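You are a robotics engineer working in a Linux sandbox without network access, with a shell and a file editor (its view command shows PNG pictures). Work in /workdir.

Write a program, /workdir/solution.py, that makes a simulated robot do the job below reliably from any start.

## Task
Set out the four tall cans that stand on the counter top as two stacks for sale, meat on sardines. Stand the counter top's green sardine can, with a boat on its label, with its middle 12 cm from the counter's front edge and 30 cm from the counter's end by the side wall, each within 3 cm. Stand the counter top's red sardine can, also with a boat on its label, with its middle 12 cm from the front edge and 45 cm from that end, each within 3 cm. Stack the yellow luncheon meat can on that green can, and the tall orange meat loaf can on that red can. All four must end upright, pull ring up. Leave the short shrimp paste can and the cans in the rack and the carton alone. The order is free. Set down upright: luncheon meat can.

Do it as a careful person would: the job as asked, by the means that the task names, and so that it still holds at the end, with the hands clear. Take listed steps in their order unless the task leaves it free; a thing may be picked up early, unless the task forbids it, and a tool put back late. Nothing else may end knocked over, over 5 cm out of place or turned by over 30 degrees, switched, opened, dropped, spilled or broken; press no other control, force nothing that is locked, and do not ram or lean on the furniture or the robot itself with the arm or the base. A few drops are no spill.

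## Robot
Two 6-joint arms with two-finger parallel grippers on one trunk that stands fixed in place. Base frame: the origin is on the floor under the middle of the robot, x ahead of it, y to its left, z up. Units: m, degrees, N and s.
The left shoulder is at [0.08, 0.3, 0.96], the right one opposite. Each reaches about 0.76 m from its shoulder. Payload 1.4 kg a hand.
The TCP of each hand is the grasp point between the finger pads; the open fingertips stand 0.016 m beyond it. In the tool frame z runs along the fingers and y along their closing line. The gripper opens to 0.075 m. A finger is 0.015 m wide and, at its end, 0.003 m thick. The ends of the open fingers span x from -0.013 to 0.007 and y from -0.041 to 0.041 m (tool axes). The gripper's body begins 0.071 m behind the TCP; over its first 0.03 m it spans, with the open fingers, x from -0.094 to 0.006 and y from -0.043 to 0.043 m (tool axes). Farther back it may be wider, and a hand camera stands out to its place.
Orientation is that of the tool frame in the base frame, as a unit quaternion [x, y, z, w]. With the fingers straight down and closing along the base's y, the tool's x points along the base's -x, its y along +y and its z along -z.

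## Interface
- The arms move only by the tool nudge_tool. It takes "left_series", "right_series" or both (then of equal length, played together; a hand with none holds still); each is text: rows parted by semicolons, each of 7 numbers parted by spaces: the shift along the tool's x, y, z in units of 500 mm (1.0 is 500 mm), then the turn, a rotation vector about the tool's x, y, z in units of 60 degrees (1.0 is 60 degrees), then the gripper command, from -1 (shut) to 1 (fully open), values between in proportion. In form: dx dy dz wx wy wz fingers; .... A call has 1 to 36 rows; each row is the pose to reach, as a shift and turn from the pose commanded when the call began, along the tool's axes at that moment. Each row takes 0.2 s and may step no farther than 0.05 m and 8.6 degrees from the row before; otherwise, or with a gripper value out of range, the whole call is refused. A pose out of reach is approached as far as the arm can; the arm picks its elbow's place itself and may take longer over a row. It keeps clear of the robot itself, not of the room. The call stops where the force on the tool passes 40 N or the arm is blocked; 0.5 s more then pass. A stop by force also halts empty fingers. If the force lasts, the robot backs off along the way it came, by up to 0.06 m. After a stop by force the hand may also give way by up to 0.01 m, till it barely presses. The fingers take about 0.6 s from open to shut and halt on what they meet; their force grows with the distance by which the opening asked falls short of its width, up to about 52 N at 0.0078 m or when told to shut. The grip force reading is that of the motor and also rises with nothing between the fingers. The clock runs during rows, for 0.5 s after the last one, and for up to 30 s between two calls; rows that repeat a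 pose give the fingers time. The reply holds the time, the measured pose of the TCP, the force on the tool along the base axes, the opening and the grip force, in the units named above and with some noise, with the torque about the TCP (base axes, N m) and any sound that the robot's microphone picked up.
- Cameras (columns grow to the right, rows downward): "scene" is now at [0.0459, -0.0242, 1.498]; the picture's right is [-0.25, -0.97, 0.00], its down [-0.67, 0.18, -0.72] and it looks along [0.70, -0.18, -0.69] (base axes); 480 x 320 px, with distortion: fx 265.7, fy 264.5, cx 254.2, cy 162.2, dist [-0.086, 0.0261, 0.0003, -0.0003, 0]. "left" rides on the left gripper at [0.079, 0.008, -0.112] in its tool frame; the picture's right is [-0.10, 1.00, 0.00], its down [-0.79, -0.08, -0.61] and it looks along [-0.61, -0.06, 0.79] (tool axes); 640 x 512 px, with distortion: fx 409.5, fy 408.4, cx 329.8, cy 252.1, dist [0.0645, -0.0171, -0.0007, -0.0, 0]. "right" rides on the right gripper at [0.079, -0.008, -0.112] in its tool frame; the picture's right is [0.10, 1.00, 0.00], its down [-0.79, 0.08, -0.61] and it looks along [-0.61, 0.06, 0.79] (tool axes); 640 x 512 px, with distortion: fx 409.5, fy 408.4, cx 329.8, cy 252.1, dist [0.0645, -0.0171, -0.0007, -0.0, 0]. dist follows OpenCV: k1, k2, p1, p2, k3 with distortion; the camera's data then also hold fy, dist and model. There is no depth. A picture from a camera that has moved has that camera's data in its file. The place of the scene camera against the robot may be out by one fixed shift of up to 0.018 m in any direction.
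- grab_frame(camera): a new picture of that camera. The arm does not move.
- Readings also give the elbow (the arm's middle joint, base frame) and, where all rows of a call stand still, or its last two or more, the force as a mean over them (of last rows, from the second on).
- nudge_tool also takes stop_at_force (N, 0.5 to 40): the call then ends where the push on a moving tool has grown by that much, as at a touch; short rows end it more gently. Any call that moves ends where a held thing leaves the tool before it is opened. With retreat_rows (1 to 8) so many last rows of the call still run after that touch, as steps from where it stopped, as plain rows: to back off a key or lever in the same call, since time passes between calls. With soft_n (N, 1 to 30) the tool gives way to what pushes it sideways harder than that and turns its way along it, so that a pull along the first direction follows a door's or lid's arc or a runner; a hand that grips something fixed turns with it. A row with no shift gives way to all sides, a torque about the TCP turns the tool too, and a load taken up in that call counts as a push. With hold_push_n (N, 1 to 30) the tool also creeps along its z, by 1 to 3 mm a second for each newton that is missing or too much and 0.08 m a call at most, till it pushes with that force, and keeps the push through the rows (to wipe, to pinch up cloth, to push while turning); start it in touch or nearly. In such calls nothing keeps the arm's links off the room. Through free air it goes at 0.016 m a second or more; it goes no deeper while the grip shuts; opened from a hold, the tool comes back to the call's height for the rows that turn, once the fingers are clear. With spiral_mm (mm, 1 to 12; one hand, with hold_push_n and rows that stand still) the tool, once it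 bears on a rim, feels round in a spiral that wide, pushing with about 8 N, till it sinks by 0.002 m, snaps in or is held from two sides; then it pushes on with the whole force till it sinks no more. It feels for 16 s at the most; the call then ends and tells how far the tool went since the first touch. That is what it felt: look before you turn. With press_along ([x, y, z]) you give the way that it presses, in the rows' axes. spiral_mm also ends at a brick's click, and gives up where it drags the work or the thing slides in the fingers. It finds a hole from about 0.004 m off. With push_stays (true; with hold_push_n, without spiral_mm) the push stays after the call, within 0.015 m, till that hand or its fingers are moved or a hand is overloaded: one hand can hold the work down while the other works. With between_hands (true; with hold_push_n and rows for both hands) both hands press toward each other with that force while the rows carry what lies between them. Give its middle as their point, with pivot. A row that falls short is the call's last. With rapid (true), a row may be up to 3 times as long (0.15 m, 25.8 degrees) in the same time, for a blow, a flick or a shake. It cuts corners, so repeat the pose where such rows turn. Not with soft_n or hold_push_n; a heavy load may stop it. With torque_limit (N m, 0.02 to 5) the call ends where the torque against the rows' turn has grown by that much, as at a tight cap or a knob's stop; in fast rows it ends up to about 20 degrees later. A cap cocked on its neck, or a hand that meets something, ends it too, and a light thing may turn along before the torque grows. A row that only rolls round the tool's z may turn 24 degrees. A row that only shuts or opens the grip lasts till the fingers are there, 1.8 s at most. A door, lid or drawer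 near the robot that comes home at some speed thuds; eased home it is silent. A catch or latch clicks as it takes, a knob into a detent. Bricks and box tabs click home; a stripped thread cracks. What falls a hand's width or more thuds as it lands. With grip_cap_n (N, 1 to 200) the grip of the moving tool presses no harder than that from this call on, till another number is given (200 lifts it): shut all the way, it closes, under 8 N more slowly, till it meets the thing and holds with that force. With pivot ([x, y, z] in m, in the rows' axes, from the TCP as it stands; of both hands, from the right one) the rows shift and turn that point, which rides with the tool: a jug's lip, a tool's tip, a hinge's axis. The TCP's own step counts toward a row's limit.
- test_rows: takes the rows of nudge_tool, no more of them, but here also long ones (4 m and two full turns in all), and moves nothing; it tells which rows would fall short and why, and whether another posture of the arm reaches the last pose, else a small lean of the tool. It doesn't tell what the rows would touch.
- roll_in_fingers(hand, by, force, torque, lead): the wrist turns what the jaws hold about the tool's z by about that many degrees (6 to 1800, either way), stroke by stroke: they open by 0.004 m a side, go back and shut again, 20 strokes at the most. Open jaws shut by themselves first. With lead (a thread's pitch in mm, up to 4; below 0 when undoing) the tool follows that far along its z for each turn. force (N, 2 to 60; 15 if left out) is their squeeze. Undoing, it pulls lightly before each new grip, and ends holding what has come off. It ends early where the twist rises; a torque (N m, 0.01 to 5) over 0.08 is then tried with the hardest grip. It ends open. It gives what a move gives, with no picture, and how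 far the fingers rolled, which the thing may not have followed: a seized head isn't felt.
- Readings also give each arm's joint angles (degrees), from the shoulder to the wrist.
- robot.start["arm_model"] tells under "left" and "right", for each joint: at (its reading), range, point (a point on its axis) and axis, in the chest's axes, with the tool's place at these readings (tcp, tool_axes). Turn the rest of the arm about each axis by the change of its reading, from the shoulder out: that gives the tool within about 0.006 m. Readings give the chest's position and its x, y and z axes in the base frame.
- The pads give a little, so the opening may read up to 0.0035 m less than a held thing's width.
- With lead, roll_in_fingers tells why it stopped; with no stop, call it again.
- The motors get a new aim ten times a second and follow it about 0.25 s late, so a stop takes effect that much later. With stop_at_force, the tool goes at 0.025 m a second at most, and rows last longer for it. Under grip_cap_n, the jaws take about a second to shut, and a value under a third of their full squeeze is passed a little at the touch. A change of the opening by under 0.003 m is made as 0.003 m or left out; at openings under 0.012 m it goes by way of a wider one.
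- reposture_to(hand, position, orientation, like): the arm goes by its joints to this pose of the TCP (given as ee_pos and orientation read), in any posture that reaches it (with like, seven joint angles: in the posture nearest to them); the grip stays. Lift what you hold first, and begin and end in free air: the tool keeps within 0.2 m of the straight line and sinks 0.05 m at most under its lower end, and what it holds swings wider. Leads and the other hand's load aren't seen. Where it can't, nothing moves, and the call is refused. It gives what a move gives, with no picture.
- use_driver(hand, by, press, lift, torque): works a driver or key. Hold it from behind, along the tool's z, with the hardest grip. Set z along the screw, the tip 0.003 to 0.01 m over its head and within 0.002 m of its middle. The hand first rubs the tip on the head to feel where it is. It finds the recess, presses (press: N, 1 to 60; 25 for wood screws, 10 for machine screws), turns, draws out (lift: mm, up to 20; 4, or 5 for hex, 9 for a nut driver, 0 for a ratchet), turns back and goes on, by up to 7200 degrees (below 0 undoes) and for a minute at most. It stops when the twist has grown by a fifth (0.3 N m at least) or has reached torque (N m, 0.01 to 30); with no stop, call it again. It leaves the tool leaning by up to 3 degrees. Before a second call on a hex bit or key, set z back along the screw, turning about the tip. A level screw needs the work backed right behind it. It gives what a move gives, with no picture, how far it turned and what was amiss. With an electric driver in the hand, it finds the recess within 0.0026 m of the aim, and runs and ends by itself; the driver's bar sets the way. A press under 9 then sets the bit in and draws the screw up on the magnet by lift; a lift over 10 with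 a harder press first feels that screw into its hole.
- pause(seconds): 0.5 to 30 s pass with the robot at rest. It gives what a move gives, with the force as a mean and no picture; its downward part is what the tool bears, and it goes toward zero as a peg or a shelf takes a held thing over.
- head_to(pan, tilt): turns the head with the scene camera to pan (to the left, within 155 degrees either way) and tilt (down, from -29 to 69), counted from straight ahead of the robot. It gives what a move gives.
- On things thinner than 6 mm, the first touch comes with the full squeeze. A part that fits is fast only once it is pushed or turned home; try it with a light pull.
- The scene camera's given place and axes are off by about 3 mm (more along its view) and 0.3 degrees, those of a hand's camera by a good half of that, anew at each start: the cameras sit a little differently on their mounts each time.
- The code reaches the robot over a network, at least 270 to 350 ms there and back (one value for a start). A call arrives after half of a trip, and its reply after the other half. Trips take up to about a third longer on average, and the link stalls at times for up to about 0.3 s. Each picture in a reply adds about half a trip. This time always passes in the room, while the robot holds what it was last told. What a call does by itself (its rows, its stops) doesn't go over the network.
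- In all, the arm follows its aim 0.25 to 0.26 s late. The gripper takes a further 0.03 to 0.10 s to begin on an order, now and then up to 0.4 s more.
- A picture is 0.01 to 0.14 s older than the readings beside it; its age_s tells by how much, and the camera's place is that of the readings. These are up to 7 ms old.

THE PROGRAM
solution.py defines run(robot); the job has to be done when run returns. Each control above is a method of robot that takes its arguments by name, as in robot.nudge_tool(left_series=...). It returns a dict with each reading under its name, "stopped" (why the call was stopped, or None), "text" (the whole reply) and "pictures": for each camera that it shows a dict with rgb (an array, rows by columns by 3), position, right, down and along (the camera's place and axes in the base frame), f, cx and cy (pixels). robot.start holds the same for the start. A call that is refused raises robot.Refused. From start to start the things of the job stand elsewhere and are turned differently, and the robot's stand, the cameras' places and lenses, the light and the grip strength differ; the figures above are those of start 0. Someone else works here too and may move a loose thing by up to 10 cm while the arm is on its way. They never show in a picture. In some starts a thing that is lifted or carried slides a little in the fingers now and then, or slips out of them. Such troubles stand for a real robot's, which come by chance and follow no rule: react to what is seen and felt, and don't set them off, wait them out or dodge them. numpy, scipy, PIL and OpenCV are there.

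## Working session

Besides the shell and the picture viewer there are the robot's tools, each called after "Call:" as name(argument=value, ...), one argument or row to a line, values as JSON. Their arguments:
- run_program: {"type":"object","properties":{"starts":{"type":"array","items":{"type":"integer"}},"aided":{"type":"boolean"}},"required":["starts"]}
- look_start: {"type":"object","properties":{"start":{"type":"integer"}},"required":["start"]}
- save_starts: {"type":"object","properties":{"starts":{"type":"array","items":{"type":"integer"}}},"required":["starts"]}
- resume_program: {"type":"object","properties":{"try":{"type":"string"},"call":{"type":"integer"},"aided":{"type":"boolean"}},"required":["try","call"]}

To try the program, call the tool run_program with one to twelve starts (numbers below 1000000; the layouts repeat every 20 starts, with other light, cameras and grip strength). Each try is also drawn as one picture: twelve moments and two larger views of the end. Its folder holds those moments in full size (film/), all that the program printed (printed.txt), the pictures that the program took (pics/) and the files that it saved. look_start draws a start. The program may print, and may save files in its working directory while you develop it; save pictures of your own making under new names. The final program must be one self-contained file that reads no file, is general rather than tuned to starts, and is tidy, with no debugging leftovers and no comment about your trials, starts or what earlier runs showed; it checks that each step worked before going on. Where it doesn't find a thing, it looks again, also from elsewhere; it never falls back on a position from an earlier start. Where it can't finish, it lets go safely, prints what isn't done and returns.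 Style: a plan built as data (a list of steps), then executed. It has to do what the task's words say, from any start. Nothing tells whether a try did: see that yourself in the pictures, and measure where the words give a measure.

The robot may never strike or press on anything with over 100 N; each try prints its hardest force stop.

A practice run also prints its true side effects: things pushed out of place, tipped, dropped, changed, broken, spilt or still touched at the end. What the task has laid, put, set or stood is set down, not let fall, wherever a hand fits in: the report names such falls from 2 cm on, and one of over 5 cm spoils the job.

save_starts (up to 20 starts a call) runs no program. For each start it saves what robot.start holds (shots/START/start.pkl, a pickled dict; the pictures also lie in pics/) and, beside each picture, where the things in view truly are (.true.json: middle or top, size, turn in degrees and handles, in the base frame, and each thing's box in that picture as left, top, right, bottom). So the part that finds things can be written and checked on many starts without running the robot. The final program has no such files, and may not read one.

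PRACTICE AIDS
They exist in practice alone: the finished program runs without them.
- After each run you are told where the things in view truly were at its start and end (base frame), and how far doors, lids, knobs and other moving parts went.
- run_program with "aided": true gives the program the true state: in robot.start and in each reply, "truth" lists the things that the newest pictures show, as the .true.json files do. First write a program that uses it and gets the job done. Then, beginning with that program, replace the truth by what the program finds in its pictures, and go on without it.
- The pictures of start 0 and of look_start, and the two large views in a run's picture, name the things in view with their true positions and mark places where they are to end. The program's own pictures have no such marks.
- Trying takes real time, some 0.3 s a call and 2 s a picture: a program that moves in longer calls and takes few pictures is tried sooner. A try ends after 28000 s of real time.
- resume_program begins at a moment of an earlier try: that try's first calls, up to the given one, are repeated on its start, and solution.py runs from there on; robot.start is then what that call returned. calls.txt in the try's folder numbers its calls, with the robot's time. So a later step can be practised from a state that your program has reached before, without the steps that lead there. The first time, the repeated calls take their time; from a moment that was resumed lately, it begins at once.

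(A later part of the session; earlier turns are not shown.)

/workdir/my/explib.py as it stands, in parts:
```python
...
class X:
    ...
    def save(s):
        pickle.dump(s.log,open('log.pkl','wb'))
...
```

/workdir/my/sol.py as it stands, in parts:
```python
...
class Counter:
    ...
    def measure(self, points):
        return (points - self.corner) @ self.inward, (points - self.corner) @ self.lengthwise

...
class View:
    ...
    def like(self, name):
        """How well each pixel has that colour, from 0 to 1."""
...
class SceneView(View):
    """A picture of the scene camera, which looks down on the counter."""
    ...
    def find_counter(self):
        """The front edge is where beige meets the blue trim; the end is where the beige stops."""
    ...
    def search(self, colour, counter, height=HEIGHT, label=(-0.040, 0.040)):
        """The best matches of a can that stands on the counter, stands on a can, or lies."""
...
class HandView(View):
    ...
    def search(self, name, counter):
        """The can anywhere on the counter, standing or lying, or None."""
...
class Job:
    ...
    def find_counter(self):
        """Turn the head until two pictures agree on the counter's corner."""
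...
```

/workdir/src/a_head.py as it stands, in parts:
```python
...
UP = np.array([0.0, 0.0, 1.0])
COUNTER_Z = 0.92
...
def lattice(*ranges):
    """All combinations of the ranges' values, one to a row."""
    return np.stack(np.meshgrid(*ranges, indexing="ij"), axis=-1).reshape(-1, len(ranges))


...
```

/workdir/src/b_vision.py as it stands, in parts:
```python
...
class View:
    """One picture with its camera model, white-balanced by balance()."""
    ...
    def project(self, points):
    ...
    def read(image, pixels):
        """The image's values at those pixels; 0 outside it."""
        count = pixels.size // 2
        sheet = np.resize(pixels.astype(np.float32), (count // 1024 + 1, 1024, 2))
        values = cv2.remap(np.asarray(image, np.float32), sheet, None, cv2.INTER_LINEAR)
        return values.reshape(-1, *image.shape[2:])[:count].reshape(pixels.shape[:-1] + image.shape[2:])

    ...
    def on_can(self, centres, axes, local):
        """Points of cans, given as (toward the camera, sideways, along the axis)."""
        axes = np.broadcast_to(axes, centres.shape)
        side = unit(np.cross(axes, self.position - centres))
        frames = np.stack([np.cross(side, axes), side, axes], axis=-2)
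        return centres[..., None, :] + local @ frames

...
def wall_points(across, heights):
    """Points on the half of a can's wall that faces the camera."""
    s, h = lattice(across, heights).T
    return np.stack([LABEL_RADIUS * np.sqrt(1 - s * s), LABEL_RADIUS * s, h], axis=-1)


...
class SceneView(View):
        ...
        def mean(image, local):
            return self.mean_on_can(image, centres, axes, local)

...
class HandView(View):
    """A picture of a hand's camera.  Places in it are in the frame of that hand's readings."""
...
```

```bash
cd /workdir && cat runs/019_start107/pics/227_scene.json | head -c 900; echo; ls runs/019_start107/pics | grep scene.png | tr '\n' ' '; cat > my/replay.py <<'E'
import sys, json, glob, numpy as np
from PIL import Image
sys.path.insert(0,'/workdir/my')
from sol import *
def load(p):
    d=json.load(open(p[:-4]+'.json')); d['rgb']=np.array(Image.open(p).convert('RGB')); return d
if __name__=='__main__':
    run=sys.argv[1]
    ps=sorted(glob.glob(f'runs/{run}/pics/*_scene.png'))
    c=None
    for p in ps[:5]:
        c=SceneView(load(p)).find_counter() or c
    for p in ps[int(sys.argv[2]):]:
        v=SceneView(load(p))
        print(p.split('/')[-1])
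        for n in sys.argv[3:]:
            print('  ',n,[(np.round(np.array(c.measure(k.centre))*1000).tolist(),round(float(q),2)) for k,q in v.search(v.like(n),c)])
E
python3 my/replay.py 019_start107 -12 orange red
```

```text
{"position": [0.0422, -0.0076, 1.4883], "right": [-0.0862, -0.9963, 0.0], "down": [-0.7638, 0.0661, -0.6421], "along": [0.6397, -0.0553, -0.7666], "f": 257.0, "cx": 254.2, "cy": 162.2, "fy": 255.8, "dist": [-0.086, 0.0261, 0.0003, -0.0003, 0], "model": "radial", "age_s": 0.024}
000_scene.png 005_scene.png 007_scene.png 008_scene.png 009_scene.png 035_scene.png 057_scene.png 058_scene.png 078_scene.png 098_scene.png 099_scene.png 117_scene.png 138_scene.png 139_scene.png 160_scene.png 177_scene.png 178_scene.png 188_scene.png 199_scene.png 226_scene.png 227_scene.png 098_scene.png
   orange [([383.0, 777.0], 0.53), ([247.0, 720.0], 0.49), ([390.0, 764.0], 0.7)]
   red [([125.0, 444.0], 1.17), ([62.0, 443.0], 0.62), ([97.0, 443.0], 0.65)]
099_scene.png
   orange [([384.0, 777.0], 0.52), ([245.0, 721.0], 0.49), ([386.0, 764.0], 0.7)]
   red [([125.0, 444.0], 1.16), ([63.0, 443.0], 0.62), ([97.0, 443.0], 0.65)]
117_scene.png
   orange [([380.0, 767.0], 0.54), ([248.0, 717.0], 0.48), ([390.0, 764.0], 0.71)]
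   red [([425.0, 794.0], 0.13), ([527.0, 663.0], 0.23), ([423.0, 798.0], 0.41)]
138_scene.png
   orange [([385.0, 778.0], 0.54), ([244.0, 721.0], 0.48), ([384.0, 763.0], 0.73)]
   red [([126.0, 444.0], 1.07), ([64.0, 443.0], 0.74), ([111.0, 443.0], 0.7)]
139_scene.png
   orange [([385.0, 778.0], 0.54), ([254.0, 717.0], 0.49), ([390.0, 764.0], 0.73)]
   red [([126.0, 444.0], 1.07), ([64.0, 443.0], 0.73), ([111.0, 443.0], 0.7)]
160_scene.png
   orange [([382.0, 776.0], 0.53), ([245.0, 721.0], 0.47), ([390.0, 764.0], 0.71)]
   red [([126.0, 444.0], 1.07), ([64.0, 443.0], 0.74), ([110.0, 443.0], 0.69)]
177_scene.png
   orange [([382.0, 776.0], 0.52), ([245.0, 720.0], 0.48), ([388.0, 757.0], 0.7)]
   red [([126.0, 444.0], 1.07), ([64.0, 443.0], 0.74), ([111.0, 443.0], 0.7)]
178_scene.png
   orange [([381.0, 776.0], 0.52), ([247.0, 721.0], 0.48), ([389.0, 764.0], 0.7)]
   red [([126.0, 444.0], 1.07), ([64.0, 443.0], 0.74), ([111.0, 443.0], 0.69)]
188_scene.png
   orange [([383.0, 776.0], 0.52), ([247.0, 721.0], 0.47), ([389.0, 764.0], 0.7)]
   red [([126.0, 444.0], 1.1), ([64.0, 443.0], 0.75), ([110.0, 443.0], 0.7)]
199_scene.png
   orange [([381.0, 776.0], 0.51), ([244.0, 721.0], 0.48), ([390.0, 764.0], 0.7)]
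   red [([126.0, 444.0], 1.12), ([65.0, 443.0], 0.77), ([109.0, 443.0], 0.71)]
226_scene.png
   orange [([383.0, 777.0], 0.53), ([244.0, 721.0], 0.48), ([386.0, 764.0], 0.71)]
   red [([126.0, 444.0], 1.07), ([64.0, 443.0], 0.74), ([111.0, 443.0], 0.69)]
227_scene.png
   orange [([382.0, 776.0], 0.52), ([247.0, 720.0], 0.47), ([390.0, 764.0], 0.71)]
   red [([126.0, 444.0], 1.07), ([64.0, 443.0], 0.74), ([111.0, 443.0], 0.69)]
```

```bash
cd /workdir && python3 - <<'E'
import sys; sys.path.insert(0,'my')
from replay import *
run='019_start107'
tiles=[]
for n in ('007','009','098','227'):
    v=SceneView(load(f'runs/{run}/pics/{n}_scene.png'))
    raw=v.picture['rgb'][70:190,200:360]
    lk=(v.like('orange')[70:190,200:360]*255).astype(np.uint8)
    ly=(v.like('yellow')[70:190,200:360]*255).astype(np.uint8)
    t=np.hstack([raw,np.dstack([lk]*3),np.dstack([ly]*3)])
    tiles.append(cv2.resize(t,None,fx=2.5,fy=2.5,interpolation=cv2.INTER_NEAREST))
Image.fromarray(np.vstack(tiles)).save('my/o107.png')
v=SceneView(load(f'runs/{run}/pics/227_scene.png'))
for h in (0.03,0.015,0,-0.015,-0.03):
    pts=v.on_can(np.array([0.466,0.024,1.051]),UP,wall_points(np.linspace(-.85,.85,7),[h]))
    px=v.project(pts)
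    print(np.round(v.read(v.hsv,px),2).tolist())
    print('   ',np.round(v.read(v.picture['rgb'],px)).astype(int).tolist())
E
python3 my/replay.py 019_start107 0 orange | head -20
```

```text
[[31.530000686645508, 0.2800000011920929, 1.0099999904632568], [48.59000015258789, 0.3499999940395355, 1.0199999809265137], [49.77000045776367, 0.3400000035762787, 1.0099999904632568], [39.4900016784668, 0.11999999731779099, 1.0199999809265137], [7.670000076293945, 0.029999999329447746, 1.0199999809265137], [6.659999847412109, 0.03999999910593033, 1.0199999809265137], [24.579999923706055, 0.07000000029802322, 0.9800000190734863]]
    [[250, 227, 186], [254, 253, 168], [253, 253, 171], [255, 255, 235], [255, 255, 255], [255, 254, 254], [248, 246, 242]]
[[27.190000534057617, 0.23999999463558197, 1.0], [49.11000061035156, 0.3199999928474426, 1.0099999904632568], [49.45000076293945, 0.3400000035762787, 1.0199999809265137], [33.79999923706055, 0.07999999821186066, 1.0199999809265137], [8.029999732971191, 0.029999999329447746, 1.0199999809265137], [8.630000114440918, 0.03999999910593033, 1.0199999809265137], [24.809999465942383, 0.05999999865889549, 1.0199999809265137]]
    [[250, 227, 197], [251, 250, 175], [254, 254, 174], [255, 255, 244], [255, 255, 255], [255, 255, 254], [255, 254, 249]]
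[[30.270000457763672, 0.2800000011920929, 1.0099999904632568], [47.400001525878906, 0.4000000059604645, 1.0199999809265137], [49.869998931884766, 0.3499999940395355, 1.0199999809265137], [45.88999938964844, 0.20999999344348907, 1.0199999809265137], [37.029998779296875, 0.10999999940395355, 1.0199999809265137], [30.84000015258789, 0.07000000029802322, 1.0199999809265137], [29.049999237060547, 0.07000000029802322, 1.0199999809265137]]
    [[251, 228, 187], [255, 251, 156], [253, 254, 170], [254, 254, 214], [255, 255, 239], [255, 255, 246], [255, 255, 247]]
[[26.809999465942383, 0.3199999928474426, 1.0099999904632568], [32.0099983215332, 0.4699999988079071, 0.9800000190734863], [41.65999984741211, 0.44999998807907104, 0.9900000095367432], [41.16999816894531, 0.5199999809265137, 0.9800000190734863], [41.540000915527344, 0.5099999904632568, 1.0099999904632568], [39.400001525878906, 0.5299999713897705, 1.0099999904632568], [34.310001373291016, 0.4699999988079071, 1.0]]
    [[255, 224, 181], [244, 202, 131], [247, 229, 141], [241, 212, 115], [255, 234, 129], [255, 231, 126], [249, 213, 132]]
[[23.6299991607666, 0.28999999165534973, 1.0199999809265137], [9.859999656677246, 0.3499999940395355, 0.9399999976158142], [204.0500030517578, 0.44999998807907104, 0.9599999785423279], [185.19000244140625, 0.2199999988079071, 1.0], [16.959999084472656, 0.20999999344348907, 1.0099999904632568], [19.0, 0.5099999904632568, 0.949999988079071], [25.030000686645508, 0.5699999928474426, 0.9300000071525574]]
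    [[255, 224, 189], [235, 167, 153], [241, 144, 140], [255, 220, 216], [255, 249, 231], [239, 173, 125], [233, 167, 103]]
000_scene.png
   orange [([231.0, 432.0], 0.8), ([280.0, 711.0], 0.47), ([391.0, 761.0], 0.68)]
005_scene.png
   orange [([229.0, 431.0], 0.73), ([265.0, 706.0], 0.44), ([344.0, 751.0], 0.71)]
007_scene.png
   orange [([230.0, 430.0], 0.73), ([247.0, 720.0], 0.46), ([347.0, 750.0], 0.69)]
008_scene.png
   orange [([230.0, 430.0], 0.72), ([260.0, 703.0], 0.49), ([347.0, 750.0], 0.69)]
009_scene.png
   orange [([230.0, 430.0], 0.72), ([260.0, 703.0], 0.48), ([346.0, 749.0], 0.69)]
035_scene.png
   orange [([384.0, 777.0], 0.51), ([247.0, 721.0], 0.47), ([347.0, 750.0], 0.68)]
057_scene.png
   orange [([380.0, 767.0], 0.53), ([245.0, 721.0], 0.46), ([346.0, 749.0], 0.67)]
058_scene.png
   orange [([385.0, 778.0], 0.49), ([247.0, 721.0], 0.46), ([347.0, 750.0], 0.67)]
078_scene.png
   orange [([140.0, 292.0], 0.61), ([473.0, 747.0], 0.33), ([372.0, 771.0], 0.41)]
098_scene.png
   orange [([383.0, 777.0], 0.53), ([247.0, 720.0], 0.49), ([390.0, 764.0], 0.7)]
```

View /workdir/my/o107.png

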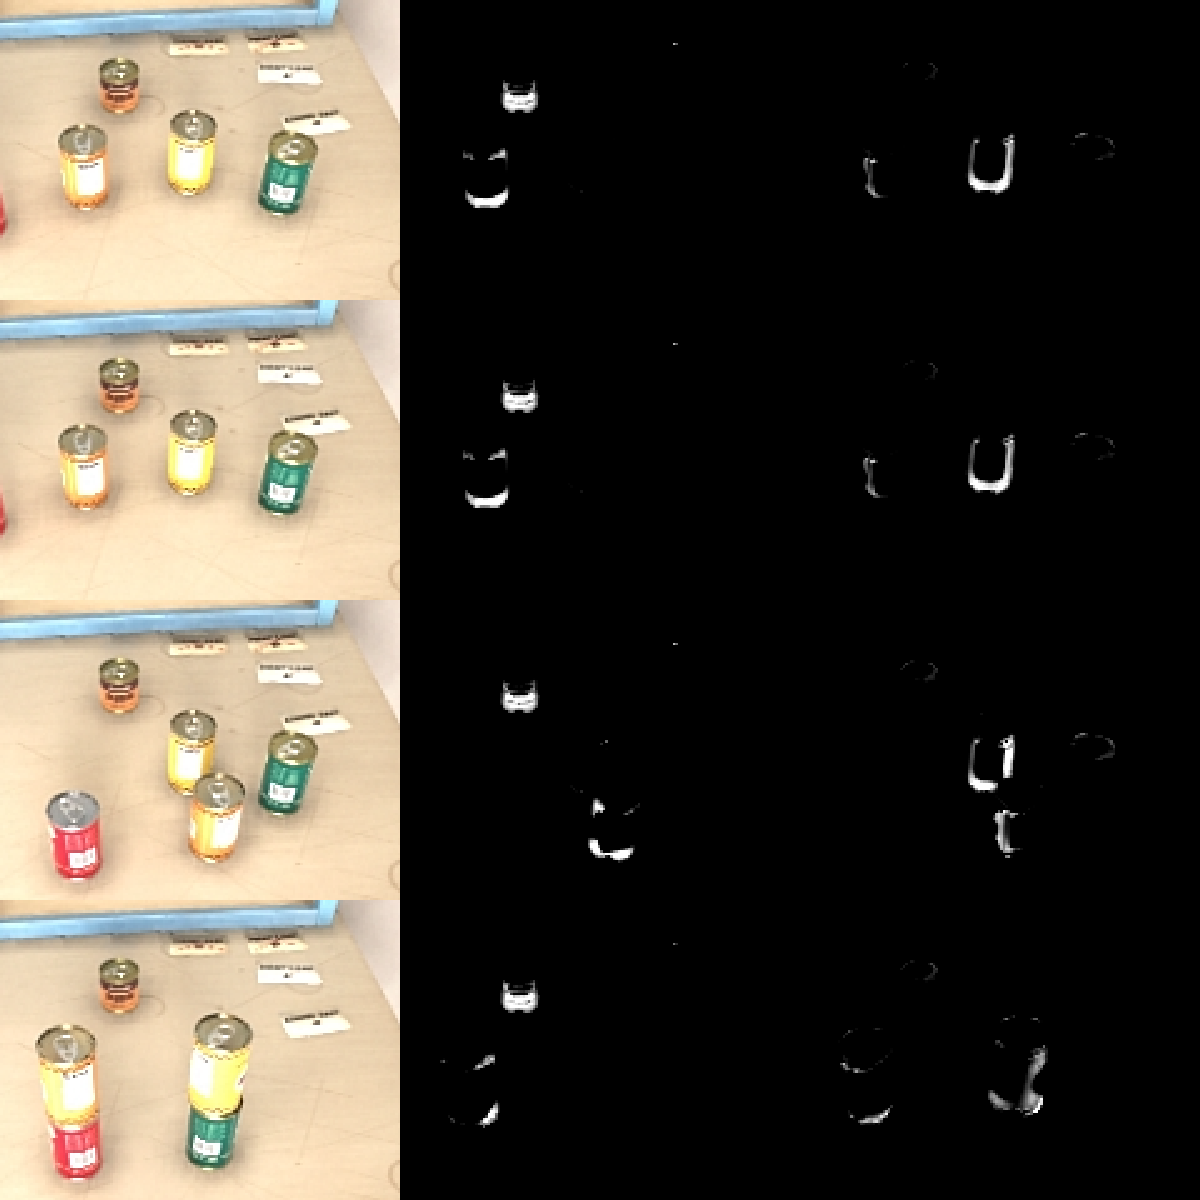

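```bash
cd /workdir && ls shots | tr '\n' ' '; echo; ls shots/1 shots/1/pics; cat my/t_sc2.py; ls my
```

```text
0 1 10 11 12 13 14 15 16 17 18 19 2 3 4 5 6 7 8 9 
shots/1:
pics
start.pkl

shots/1/pics:
000_left.json
000_left.png
000_left.true.json
000_right.json
000_right.png
000_right.true.json
000_scene.json
000_scene.png
000_scene.true.json
import sys,pickle; sys.path.insert(0,'my')
from sol import *
from multiprocessing import Pool
S=pickle.load(open('my/scenes.pkl','rb'))
def one(f):
    v=SceneView(f['picture']); C=Counter(*f['counter']); out=[]
    for n,t in f['true'].items():
        kind=2 if 60<f['tilt'][n]<120 else int(t[2]>1.0)
        r=v.search(v.like(n),C); q=[x[1] for x in r]; q[2]-=0.05
        out.append((f['run'],int(f['t']),n,kind,np.linalg.norm(r[kind][0].centre-t),q))
    if not f['tilt']['orange']>60:
        col=v.like('orange'); v.paint(col,f['true']['orange']+lattice(*[[-0.045,0.045]]*2,[-0.055,0.055]),0)
        out.append((f['run'],int(f['t']),'none',0,0,[x[1]-0.05*(i==2) for i,x in enumerate(v.search(col,C))]))
    return out
R=sum(Pool(2).map(one,S),[])
P=lambda x: np.round(np.percentile(x,[0,3,10,50,100]),2).tolist()
for n in list(NAMES):
    for k in range(3):
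        X=[r for r in R if r[2]==n and r[3]==k]
        if X: print(n,'SUL'[k],len(X),'q',P([r[5][k] for r in X]),'margin',P([r[5][k]-max(r[5][j] for j in (0,2) if j!=k) for r in X]),'d',P([r[4]*1000 for r in X])[3:])
print('short as orange',[P([r[5][k] for r in R if r[2]=='none'])[3:] for k in range(3)])
if len(sys.argv)>1:
  for r in R:
    if r[2]!='none' and (r[5][r[3]]-max(r[5][j] for j in (0,2) if j!=r[3])<0.06 or r[4]>0.032): print(r[:4],round(r[4]*1000),np.round(r[5],2).tolist())
a.png
b.png
bad.py
build.sh
cols.py
dbg.py
edit.py
ends.pkl
exp1.py
exp2.py
exp3.py
exphead.py
explib.py
extra.py
fits.py
hue.pkl
kin.py
lag.py
m0.png
m12.png
m16.png
m4.png
m8.png
maps.py
mk_scenes.py
o107.png
p1.txt
p2.txt
refit.pkl
refit.py
replay.py
rings.py
rings2.py
sc.py
scenes.pkl
sheet.py
show.py
sol.py
t_end.py
t_err.py
t_fric.py
t_gl.py
t_hand.py
t_hue.py
t_lane.py
t_lanes.py
t_lie.py
t_lie2.py
t_lie3.py
t_ly.py
t_plan.py
t_plan2.py
t_reach.py
t_rim.py
t_ring.py
t_sc2.py
t_scene.py
t_tilt.py
tri.py
vis.py
w1.py
w2.py
w3.py
w4.py
watchset.py
z.png
zoom.py
```

```bash
cd /workdir && python3 - <<'E'
import sys; sys.path.insert(0,'my')
from replay import *
run='019_start107'
ims=[load(f'runs/{run}/pics/{n}.png')['rgb'] for n in ('229_left','232_right')]
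Image.fromarray(np.hstack(ims)).save('my/o107b.png')
import os
for r in sorted(os.listdir('runs')):
    ps=sorted(glob.glob(f'runs/{r}/pics/*_scene.png'))
    if len(ps)>3 and int(r[:3])>=9:
        d=load(ps[3]); v=View(d)
        patch = v.project(lattice(np.linspace(0.42, 0.72, 20), np.linspace(-0.2, 0.3, 30), [COUNTER_Z]))
        print(r[4:].replace('start',''),np.round(np.median(v.read(v.rgb,patch),axis=0)*255).astype(int).tolist(),end='; ')
E
```

```text
1 [184, 157, 130]; 11 [169, 146, 123]; 12 [153, 144, 128]; 14 [138, 121, 99]; 16 [174, 152, 128]; 18 [171, 150, 119]; 13 [162, 139, 117]; 17 [140, 120, 104]; 19 [179, 149, 117]; 20 [183, 163, 134]; 21 [155, 138, 115]; 25 [134, 118, 101]; 34 [156, 138, 115]; 36 [173, 153, 126]; 34 [137, 118, 97]; 11 [169, 146, 123]; 2 [168, 149, 127]; 3 [134, 112, 89]; 8 [160, 139, 116]; 11 [169, 146, 123]; 15 [153, 132, 104]; 3 [134, 112, 89]; 8 [160, 140, 116]; 12 [153, 144, 128]; 18 [171, 150, 119]; 23 [160, 145, 123]; 35 [159, 133, 102]; 6 [168, 154, 135]; 40 [184, 163, 132]; 41 [171, 149, 120]; 45 [164, 147, 122]; 47 [188, 160, 135]; 53 [147, 132, 104]; 54 [166, 140, 113]; 56 [172, 147, 126]; 57 [135, 120, 104]; 12 [153, 144, 128]; 18 [171, 150, 119]; 23 [160, 145, 123]; 35 [159, 134, 103]; 100 [180, 158, 130]; 101 [135, 120, 106]; 102 [156, 144, 128]; 103 [167, 153, 133]; 104 [172, 142, 115]; 105 [175, 156, 129]; 106 [155, 139, 119]; 107 [252, 225, 188]; 108 [124, 112, 97]; 109 [163, 150, 135]; 
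```

View /workdir/my/o107b.png

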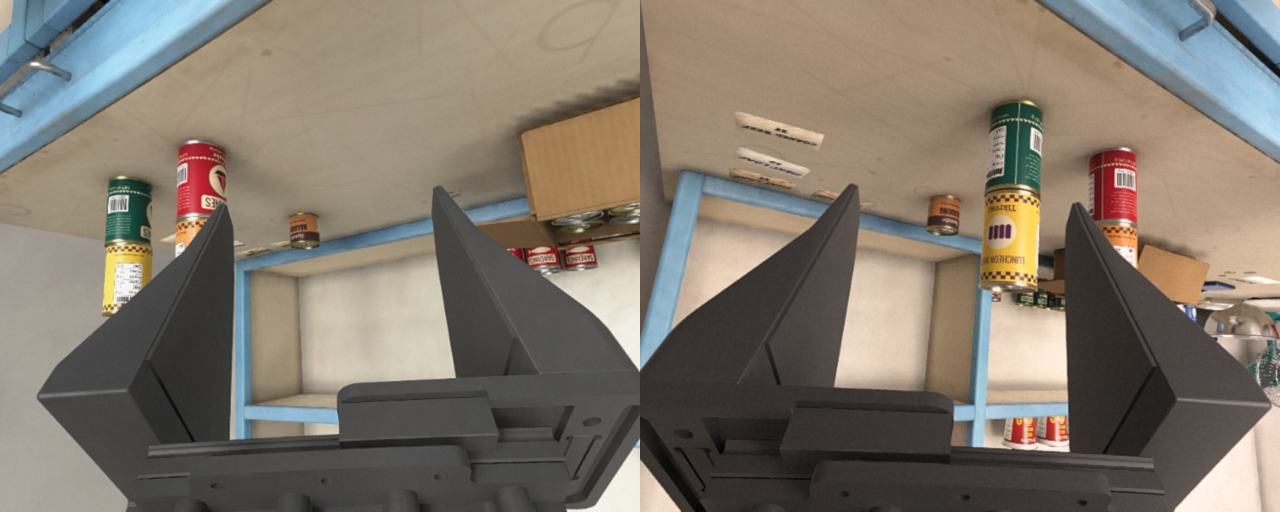

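Call:
save_starts(
  starts=[200,201,202,203,204,205,206,207,208,209,210,211,212,213,214,215,216,217,218,219],
)

```text
shots/200: start.pkl, pics/000_scene.true.json, pics/000_right.true.json, pics/000_left.true.json
shots/201: start.pkl, pics/000_scene.true.json, pics/000_right.true.json, pics/000_left.true.json
shots/202: start.pkl, pics/000_scene.true.json, pics/000_right.true.json, pics/000_left.true.json
shots/203: start.pkl, pics/000_scene.true.json, pics/000_right.true.json, pics/000_left.true.json
shots/204: start.pkl, pics/000_scene.true.json, pics/000_right.true.json, pics/000_left.true.json
shots/205: start.pkl, pics/000_scene.true.json, pics/000_right.true.json, pics/000_left.true.json
shots/206: start.pkl, pics/000_scene.true.json, pics/000_right.true.json, pics/000_left.true.json
shots/207: start.pkl, pics/000_scene.true.json, pics/000_right.true.json, pics/000_left.true.json
shots/208: start.pkl, pics/000_scene.true.json, pics/000_right.true.json, pics/000_left.true.json
shots/209: start.pkl, pics/000_scene.true.json, pics/000_right.true.json, pics/000_left.true.json
shots/210: start.pkl, pics/000_scene.true.json, pics/000_right.true.json, pics/000_left.true.json
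shots/211: start.pkl, pics/000_scene.true.json, pics/000_right.true.json, pics/000_left.true.json
shots/212: start.pkl, pics/000_scene.true.json, pics/000_right.true.json, pics/000_left.true.json
shots/213: start.pkl, pics/000_scene.true.json, pics/000_right.true.json, pics/000_left.true.json
shots/214: start.pkl, pics/000_scene.true.json, pics/000_right.true.json, pics/000_left.true.json
shots/215: start.pkl, pics/000_scene.true.json, pics/000_right.true.json, pics/000_left.true.json
shots/216: start.pkl, pics/000_scene.true.json, pics/000_right.true.json, pics/000_left.true.json
shots/217: start.pkl, pics/000_scene.true.json, pics/000_right.true.json, pics/000_left.true.json
shots/218: start.pkl, pics/000_scene.true.json, pics/000_right.true.json, pics/000_left.true.json
shots/219: start.pkl, pics/000_scene.true.json, pics/000_right.true.json, pics/000_left.true.json
```

Call:
save_starts(
  starts=[220,221,222,223,224,225,226,227,228,229,230,231,232,233,234,235,236,237,238,239],
)

```text
shots/220: start.pkl, pics/000_scene.true.json, pics/000_right.true.json, pics/000_left.true.json
shots/221: start.pkl, pics/000_scene.true.json, pics/000_right.true.json, pics/000_left.true.json
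shots/222: start.pkl, pics/000_scene.true.json, pics/000_right.true.json, pics/000_left.true.json
shots/223: start.pkl, pics/000_scene.true.json, pics/000_right.true.json, pics/000_left.true.json
shots/224: start.pkl, pics/000_scene.true.json, pics/000_right.true.json, pics/000_left.true.json
shots/225: start.pkl, pics/000_scene.true.json, pics/000_right.true.json, pics/000_left.true.json
shots/226: start.pkl, pics/000_scene.true.json, pics/000_right.true.json, pics/000_left.true.json
shots/227: start.pkl, pics/000_scene.true.json, pics/000_right.true.json, pics/000_left.true.json
shots/228: start.pkl, pics/000_scene.true.json, pics/000_right.true.json, pics/000_left.true.json
shots/229: start.pkl, pics/000_scene.true.json, pics/000_right.true.json, pics/000_left.true.json
shots/230: start.pkl, pics/000_scene.true.json, pics/000_right.true.json, pics/000_left.true.json
shots/231: start.pkl, pics/000_scene.true.json, pics/000_right.true.json, pics/000_left.true.json
shots/232: start.pkl, pics/000_scene.true.json, pics/000_right.true.json, pics/000_left.true.json
shots/233: start.pkl, pics/000_scene.true.json, pics/000_right.true.json, pics/000_left.true.json
shots/234: start.pkl, pics/000_scene.true.json, pics/000_right.true.json, pics/000_left.true.json
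shots/235: start.pkl, pics/000_scene.true.json, pics/000_right.true.json, pics/000_left.true.json
shots/236: start.pkl, pics/000_scene.true.json, pics/000_right.true.json, pics/000_left.true.json
shots/237: start.pkl, pics/000_scene.true.json, pics/000_right.true.json, pics/000_left.true.json
shots/238: start.pkl, pics/000_scene.true.json, pics/000_right.true.json, pics/000_left.true.json
shots/239: start.pkl, pics/000_scene.true.json, pics/000_right.true.json, pics/000_left.true.json
```

Call:
save_starts(
  starts=[240,241,242,243,244,245,246,247,248,249,250,251,252,253,254,255,256,257,258,259],
)

```text
shots/240: start.pkl, pics/000_scene.true.json, pics/000_right.true.json, pics/000_left.true.json
shots/241: start.pkl, pics/000_scene.true.json, pics/000_right.true.json, pics/000_left.true.json
shots/242: start.pkl, pics/000_scene.true.json, pics/000_right.true.json, pics/000_left.true.json
shots/243: start.pkl, pics/000_scene.true.json, pics/000_right.true.json, pics/000_left.true.json
shots/244: start.pkl, pics/000_scene.true.json, pics/000_right.true.json, pics/000_left.true.json
shots/245: start.pkl, pics/000_scene.true.json, pics/000_right.true.json, pics/000_left.true.json
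shots/246: start.pkl, pics/000_scene.true.json, pics/000_right.true.json, pics/000_left.true.json
shots/247: start.pkl, pics/000_scene.true.json, pics/000_right.true.json, pics/000_left.true.json
shots/248: start.pkl, pics/000_scene.true.json, pics/000_right.true.json, pics/000_left.true.json
shots/249: start.pkl, pics/000_scene.true.json, pics/000_right.true.json, pics/000_left.true.json
shots/250: start.pkl, pics/000_scene.true.json, pics/000_right.true.json, pics/000_left.true.json
shots/251: start.pkl, pics/000_scene.true.json, pics/000_right.true.json, pics/000_left.true.json
shots/252: start.pkl, pics/000_scene.true.json, pics/000_right.true.json, pics/000_left.true.json
shots/253: start.pkl, pics/000_scene.true.json, pics/000_right.true.json, pics/000_left.true.json
shots/254: start.pkl, pics/000_scene.true.json, pics/000_right.true.json, pics/000_left.true.json
shots/255: start.pkl, pics/000_scene.true.json, pics/000_right.true.json, pics/000_left.true.json
shots/256: start.pkl, pics/000_scene.true.json, pics/000_right.true.json, pics/000_left.true.json
shots/257: start.pkl, pics/000_scene.true.json, pics/000_right.true.json, pics/000_left.true.json
shots/258: start.pkl, pics/000_scene.true.json, pics/000_right.true.json, pics/000_left.true.json
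shots/259: start.pkl, pics/000_scene.true.json, pics/000_right.true.json, pics/000_left.true.json
```

Call:
save_starts(
  starts=[260,261,262,263,264,265,266,267,268,269,270,271,272,273,274,275,276,277,278,279],
)

```text
shots/260: start.pkl, pics/000_scene.true.json, pics/000_right.true.json, pics/000_left.true.json
shots/261: start.pkl, pics/000_scene.true.json, pics/000_right.true.json, pics/000_left.true.json
shots/262: start.pkl, pics/000_scene.true.json, pics/000_right.true.json, pics/000_left.true.json
shots/263: start.pkl, pics/000_scene.true.json, pics/000_right.true.json, pics/000_left.true.json
shots/264: start.pkl, pics/000_scene.true.json, pics/000_right.true.json, pics/000_left.true.json
shots/265: start.pkl, pics/000_scene.true.json, pics/000_right.true.json, pics/000_left.true.json
shots/266: start.pkl, pics/000_scene.true.json, pics/000_right.true.json, pics/000_left.true.json
shots/267: start.pkl, pics/000_scene.true.json, pics/000_right.true.json, pics/000_left.true.json
shots/268: start.pkl, pics/000_scene.true.json, pics/000_right.true.json, pics/000_left.true.json
shots/269: start.pkl, pics/000_scene.true.json, pics/000_right.true.json, pics/000_left.true.json
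shots/270: start.pkl, pics/000_scene.true.json, pics/000_right.true.json, pics/000_left.true.json
shots/271: start.pkl, pics/000_scene.true.json, pics/000_right.true.json, pics/000_left.true.json
shots/272: start.pkl, pics/000_scene.true.json, pics/000_right.true.json, pics/000_left.true.json
shots/273: start.pkl, pics/000_scene.true.json, pics/000_right.true.json, pics/000_left.true.json
shots/274: start.pkl, pics/000_scene.true.json, pics/000_right.true.json, pics/000_left.true.json
shots/275: start.pkl, pics/000_scene.true.json, pics/000_right.true.json, pics/000_left.true.json
shots/276: start.pkl, pics/000_scene.true.json, pics/000_right.true.json, pics/000_left.true.json
shots/277: start.pkl, pics/000_scene.true.json, pics/000_right.true.json, pics/000_left.true.json
shots/278: start.pkl, pics/000_scene.true.json, pics/000_right.true.json, pics/000_left.true.json
shots/279: start.pkl, pics/000_scene.true.json, pics/000_right.true.json, pics/000_left.true.json
```

Call:
save_starts(
  starts=[280,281,282,283,284,285,286,287,288,289,290,291,292,293,294,295,296,297,298,299],
)

```text
shots/280: start.pkl, pics/000_scene.true.json, pics/000_right.true.json, pics/000_left.true.json
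shots/281: start.pkl, pics/000_scene.true.json, pics/000_right.true.json, pics/000_left.true.json
shots/282: start.pkl, pics/000_scene.true.json, pics/000_right.true.json, pics/000_left.true.json
shots/283: start.pkl, pics/000_scene.true.json, pics/000_right.true.json, pics/000_left.true.json
shots/284: start.pkl, pics/000_scene.true.json, pics/000_right.true.json, pics/000_left.true.json
shots/285: start.pkl, pics/000_scene.true.json, pics/000_right.true.json, pics/000_left.true.json
shots/286: start.pkl, pics/000_scene.true.json, pics/000_right.true.json, pics/000_left.true.json
shots/287: start.pkl, pics/000_scene.true.json, pics/000_right.true.json, pics/000_left.true.json
shots/288: start.pkl, pics/000_scene.true.json, pics/000_right.true.json, pics/000_left.true.json
shots/289: start.pkl, pics/000_scene.true.json, pics/000_right.true.json, pics/000_left.true.json
shots/290: start.pkl, pics/000_scene.true.json, pics/000_right.true.json, pics/000_left.true.json
shots/291: start.pkl, pics/000_scene.true.json, pics/000_right.true.json, pics/000_left.true.json
shots/292: start.pkl, pics/000_scene.true.json, pics/000_right.true.json, pics/000_left.true.json
shots/293: start.pkl, pics/000_scene.true.json, pics/000_right.true.json, pics/000_left.true.json
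shots/294: start.pkl, pics/000_scene.true.json, pics/000_right.true.json, pics/000_left.true.json
shots/295: start.pkl, pics/000_scene.true.json, pics/000_right.true.json, pics/000_left.true.json
shots/296: start.pkl, pics/000_scene.true.json, pics/000_right.true.json, pics/000_left.true.json
shots/297: start.pkl, pics/000_scene.true.json, pics/000_right.true.json, pics/000_left.true.json
shots/298: start.pkl, pics/000_scene.true.json, pics/000_right.true.json, pics/000_left.true.json
shots/299: start.pkl, pics/000_scene.true.json, pics/000_right.true.json, pics/000_left.true.json
```

```bash
cd /workdir && cat > my/t_expo.py <<'E'
import sys; sys.path.insert(0,'my')
from replay import *
import os
R=[]
for s in sorted(map(int,os.listdir('shots'))):
    row=[s]
    for cam in ('scene','left','right'):
        d=load(f'shots/{s}/pics/000_{cam}.png'); im=d['rgb']
        if cam=='scene':
            v=View(d); patch = v.project(lattice(np.linspace(0.42, 0.72, 20), np.linspace(-0.2, 0.3, 30), [COUNTER_Z]))
            m=np.median(v.read(v.rgb,patch),axis=0)*255
        else: m=np.median(im[470:500,280:380].reshape(-1,3),axis=0)
        g=im.astype(float).mean(-1)
        lap=cv2.Laplacian(g,cv2.CV_64F)
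        row+= [*m, g.mean(), (im.max(-1)>=250).mean()*100, np.median(np.abs(lap)), np.percentile(np.abs(lap),99)]
    R.append(row)
R=np.array(R); np.set_printoptions(linewidth=200,suppress=True,precision=2)
for i,cam in enumerate(('scene','left','right')):
    X=R[:,1+7*i:8+7*i]
    print(cam,'R G B mean clip% noise sharp'); print(np.percentile(X,[0,2,10,50,90,98,100],axis=0).round(1))
    o=np.argsort(X[:,3]); print(' darkest',[(int(R[k,0]),int(X[k,3]),int(X[k,0])) for k in o[:8]]); print(' brightest',[(int(R[k,0]),int(X[k,3]),int(X[k,0])) for k in o[::-1][:10]])
    print(' R/B',np.percentile(X[:,0]/X[:,2],[0,2,50,98,100]).round(2),'R/G',np.percentile(X[:,0]/X[:,1],[0,2,50,98,100]).round(2))
    o=np.argsort(X[:,6]); print(' softest',[(int(R[k,0]),int(X[k,6])) for k in o[:6]]); o=np.argsort(-X[:,5]); print(' noisiest',[(int(R[k,0]),round(X[k,5],1)) for k in o[:6]])
E
python3 my/t_expo.py
```

```text
scene R G B mean clip% noise sharp
[[124.2 107.8  88.  101.6   0.    2.   56.3]
 [131.4 114.1  92.3 107.4   0.    2.3  63.1]
 [141.3 123.4  99.1 116.1   0.    2.7  70.6]
 [156.6 137.4 113.2 132.8   1.9   3.7 108.2]
 [176.2 152.8 128.7 147.2   7.1   5.7 143.3]
 [187.1 161.8 138.  152.9   9.8   6.5 157.1]
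 [196.4 168.9 142.  167.4  14.3   6.7 161. ]]
 darkest [(3, 101, 135), (230, 105, 134), (267, 105, 144), (209, 110, 137), (294, 110, 143), (278, 111, 131), (224, 112, 151), (221, 112, 124)]
 brightest [(256, 167, 196), (262, 160, 189), (207, 153, 182), (1, 151, 182), (296, 150, 193), (299, 149, 150), (229, 149, 179), (285, 148, 179), (2, 148, 166), (202, 147, 169)]
 R/B [1.2  1.22 1.38 1.56 1.88] R/G [1.06 1.07 1.14 1.22 1.35]
 softest [(216, 56), (287, 62), (223, 62), (267, 63), (9, 63), (220, 64)]
 noisiest [(229, np.float64(6.7)), (12, np.float64(6.7)), (227, np.float64(6.7)), (285, np.float64(6.3)), (211, np.float64(6.3)), (244, np.float64(6.0))]
left R G B mean clip% noise sharp
[[ 42.   38.   37.  102.1   0.    1.7  23. ]
 [ 42.8  41.4  40.4 109.8   0.    1.7  24.4]
 [ 49.   46.9  44.8 117.8   0.    1.7  28.6]
 [ 65.   60.   58.  134.    2.4   3.   46.2]
 [102.2  98.1  97.1 151.6  18.5   4.7  82.7]
 [143.  136.9 132.5 163.1  25.7   5.3  96.5]
 [167.  146.  140.  173.7  31.5   5.3 107.3]]
 darkest [(294, 102, 62), (276, 109, 57), (278, 109, 42), (17, 109, 48), (205, 112, 72), (216, 113, 56), (14, 113, 101), (214, 116, 53)]
 brightest [(10, 173, 141), (270, 165, 136), (237, 164, 71), (252, 160, 167), (256, 158, 62), (292, 157, 144), (261, 155, 82), (257, 154, 71), (281, 153, 66), (269, 153, 61)]
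 R/B [0.91 0.94 1.09 1.26 1.28] R/G [0.97 0.98 1.06 1.14 1.16]
 softest [(14, 23), (215, 23), (233, 23), (206, 25), (248, 25), (278, 25)]
 noisiest [(275, np.float64(5.3)), (255, np.float64(5.3)), (217, np.float64(5.3)), (219, np.float64(5.3)), (257, np.float64(5.3)), (206, np.float64(5.0))]
right R G B mean clip% noise sharp
[[ 32.   30.   30.   86.1   0.    1.3  18. ]
 [ 38.4  36.4  34.4  89.3   0.    1.7  20.4]
 [ 45.   42.9  41.   97.5   0.    1.7  23.3]
 [ 60.   55.5  54.  112.2   0.1   2.7  38.2]
 [100.   96.   93.2 128.1   2.    4.3  65. ]
 [117.3 115.4 116.3 144.5   8.9   5.   76.2]
 [136.  127.  121.  174.9  33.6   5.3  86.3]]
 darkest [(278, 86, 38), (230, 88, 60), (260, 88, 72), (294, 89, 37), (221, 90, 44), (244, 90, 39), (209, 92, 42), (217, 94, 60)]
 brightest [(296, 174, 136), (9, 149, 135), (282, 146, 68), (206, 141, 80), (267, 135, 113), (246, 135, 69), (270, 133, 91), (10, 132, 75), (287, 131, 62), (19, 130, 120)]
 R/B [0.88 0.96 1.1  1.26 1.36] R/G [0.94 0.98 1.06 1.14 1.22]
 softest [(232, 18), (221, 18), (233, 20), (264, 21), (208, 21), (245, 21)]
 noisiest [(229, np.float64(5.3)), (212, np.float64(5.3)), (205, np.float64(5.0)), (202, np.float64(5.0)), (250, np.float64(5.0)), (204, np.float64(4.7))]
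```

```bash
cd /workdir && python3 - <<'E'
import sys; sys.path.insert(0,'my')
from replay import *
for r in ('019_start107','019_start108','019_start100'):
  for p in sorted(glob.glob(f'runs/{r}/pics/*_scene.png'))[:8]:
    d=load(p); v=View(d)
    patch = v.project(lattice(np.linspace(0.42, 0.72, 20), np.linspace(-0.2, 0.3, 30), [COUNTER_Z]))
    print(p[-13:-10],np.round(np.median(v.read(v.rgb,patch),axis=0)*255).astype(int).tolist(),int(d['rgb'].mean()),end='; ')
  print()
ims=[load(f'runs/019_start107/pics/{n}_scene.png')['rgb'] for n in ('000','009')]
ims2=[load(f'shots/{n}/pics/000_scene.png')['rgb'] for n in (256,207)]
ims3=[cv2.resize(load(f'shots/{n}/pics/000_{c}.png')['rgb'],(320,256)) for n,c in ((296,'right'),(10,'left'),(278,'right'))]
Image.fromarray(np.vstack([np.hstack(ims),np.hstack(ims2),np.hstack(ims3)])).save('my/o107.png')
E
```

```text
000 [250, 223, 186] 189; 005 [252, 224, 187] 205; 007 [252, 225, 188] 199; 008 [252, 225, 188] 199; 009 [252, 225, 187] 199; 035 [242, 214, 178] 197; 057 [251, 223, 187] 199; 058 [251, 223, 187] 199; 
000 [121, 108, 94] 118; 005 [124, 112, 96] 115; 007 [124, 112, 97] 111; 008 [124, 112, 97] 111; 012 [121, 109, 94] 111; 017 [126, 115, 99] 110; 021 [119, 108, 94] 114; 034 [120, 109, 95] 115; 
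000 [176, 154, 126] 159; 008 [180, 158, 130] 159; 010 [180, 158, 129] 153; 011 [180, 158, 130] 153; 015 [177, 155, 127] 156; 028 [177, 155, 128] 158; 042 [178, 155, 128] 153; 046 [176, 153, 125] 155; 
```

View /workdir/my/o107.png

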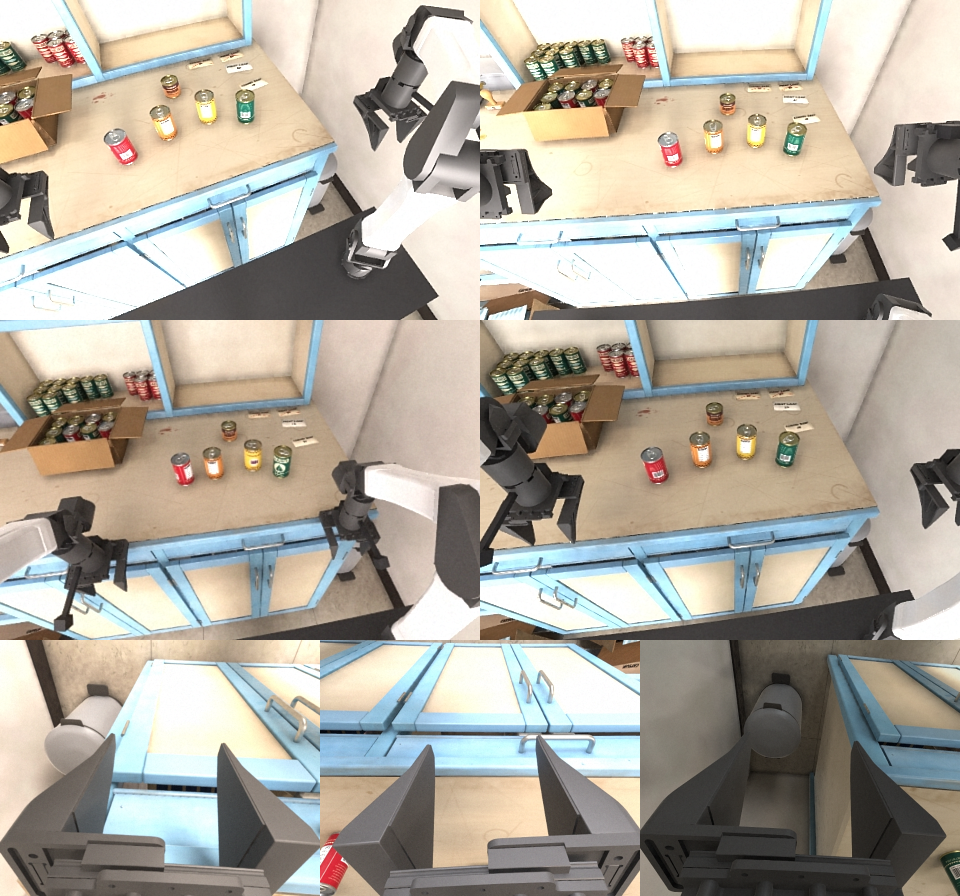

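```bash
cd /workdir && cat >> my/replay.py <<'E'
def handview(p):
    d=load(p); side='left' if 'left' in p else 'right'; s=1 if side=='left' else -1
    C=np.array([[-0.10*s,1,0],[-0.79,-0.08*s,-0.61],[-0.61,-0.06*s,0.79]]); C=Rotation.from_matrix(C).as_matrix()
    A=np.array([d[k] for k in ('right','down','along')]); tool=Rotation.from_matrix(A.T@C).as_matrix()
    tcp=np.array(d['position'])-tool@[0.079,0.008*s,-0.112]
    return HandView(d,tcp,tool,0.075)
E
python3 - <<'E'
import sys; sys.path.insert(0,'my')
from replay import *
run='019_start107'
c=SceneView(load(f'runs/{run}/pics/007_scene.png')).find_counter(); print(c.corner)
for p in sorted(glob.glob(f'runs/{run}/pics/*.png')):
    n=int(p.split('/')[-1][:3])
    if 'scene' in p or n==0: continue
    d=json.load(open(p[:-4]+'.json'))
    if d['position'][0]<0.26 and d['position'][2]>1.08:
        v=handview(p); k=v.search('orange',c)
        print(p.split('/')[-1],np.round(v.tcp,2),k and (np.round(np.array(c.measure(k.centre))*1000),k.centre.round(3),k.axis.round(2)))
E
cat my/mk_scenes.py; cat my/refit.py
```

```text
[ 0.35065966 -0.4240653   0.92      ]
011_left.png [0.3  0.3  1.11] (array([224., 423.]), array([ 0.576, -0.002,  0.964]), array([0., 0., 1.]))
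060_left.png [0.3  0.3  1.11] (array([144., 268.]), array([ 0.495, -0.157,  0.964]), array([0., 0., 1.]))
101_left.png [0.29 0.31 1.11] (array([147., 266.]), array([ 0.498, -0.159,  0.964]), array([0., 0., 1.]))
141_left.png [0.29 0.31 1.11] None
144_right.png [ 0.3  -0.31  1.12] (array([267., 636.]), array([0.62 , 0.211, 0.964]), array([0., 0., 1.]))
180_left.png [0.29 0.3  1.11] None
183_right.png [ 0.29 -0.3   1.12] (array([299., 674.]), array([0.652, 0.249, 0.947]), array([-0.5 ,  0.87, -0.  ]))
229_left.png [0.29 0.3  1.11] None
232_right.png [ 0.29 -0.29  1.12] None
import sys,glob,pickle; sys.path.insert(0,'my')
import numpy as np
out=[]
for p in sorted(glob.glob('runs/*/log.pkl')):
    try: L=[e[1] for e in pickle.load(open(p,'rb')) if e[0]=='scene']
    except Exception as x: print(p,x); continue
    done=[]
    for f in L:
        if f.get('least',1) or 'counter' not in f or len(f.get('true',{}))<4: continue
        key=np.concatenate([f['true'][k] for k in sorted(f['true'])])
        if any(np.abs(key-d).max()<0.006 for d in done): continue
        done.append(key); f['run']=p.split('/')[1]; out.append(f)
pickle.dump(out,open('my/scenes.pkl','wb')); print(len(out))
import sys; sys.path.insert(0,'my')
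from fits import *
from multiprocessing import Pool
np.set_printoptions(precision=1,suppress=True,linewidth=180)
def one(a):
    run,i,f=a; v=view(f); e=Can(*f['expected']); held=f['args'][2][1]==0.001
    loc=(lambda n,c: v.locate_held(n,c)) if held else (lambda n,c: v.locate(n,c,f['args'][2][1]))
    t=time.time(); r=loc(f['name'],e); t=time.time()-t; L=v.last; neg=[]
    if i%4==0:
        for n in NAMES:
            if n!=f['name']: loc(n,e); neg.append((n,'name',)+v.last[1:])
        if not held:
            side=unit(np.cross(UP,e.centre-v.position))
            for sg in (-1,1):
                loc(f['name'],Can(e.centre+side*sg*(0.045+3*f['args'][2][1]),e.axis))
                if np.linalg.norm(v.last[0].centre-L[0].centre)>0.015: neg.append((f['name'],'shift%d'%sg)+v.last[1:])
    return dict(run=run,i=i,name=f['name'],held=held,doubt=f['args'][2][1],can=(L[0].centre,L[0].axis),q=L[1:],ok=r is not None,old=f['found'],oldq=f['q'],neg=neg,t=t,exp=f['expected'])
if __name__=='__main__':
    jobs=[(run,i,f) for run in sys.argv[1:] for i,f in enumerate(load(run))]
    R=Pool(2).map(one,jobs); pickle.dump(R,open('my/refit.pkl','wb'))
    print(len(R),'mean t',np.mean([r['t'] for r in R]))
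    for r in R:
        d=(r['can'][0]-r['old'][0])*1000
        if not r['ok'] or np.linalg.norm(d)>4 or r['q'][1]+0.3*r['q'][0]<0.42: print(r['run'],r['i'],r['name'],r['held'],r['doubt'],'d old',d,'d exp',(r['can'][0]-r['exp'][0])*1000,'q %.2f %.2f'%r['q'],'old %.2f %.2f'%r['oldq'],r['ok'])
    N=sorted([(n[3]+0.3*n[2],r['run'],r['i'],r['name'],n) for r in R for n in r['neg'] if n[2]>0.2],reverse=True)
    for n in N[:25]: print('NEG %.2f'%n[0],n[1:4],n[4][:2],'%.2f %.2f'%n[4][2:])
```

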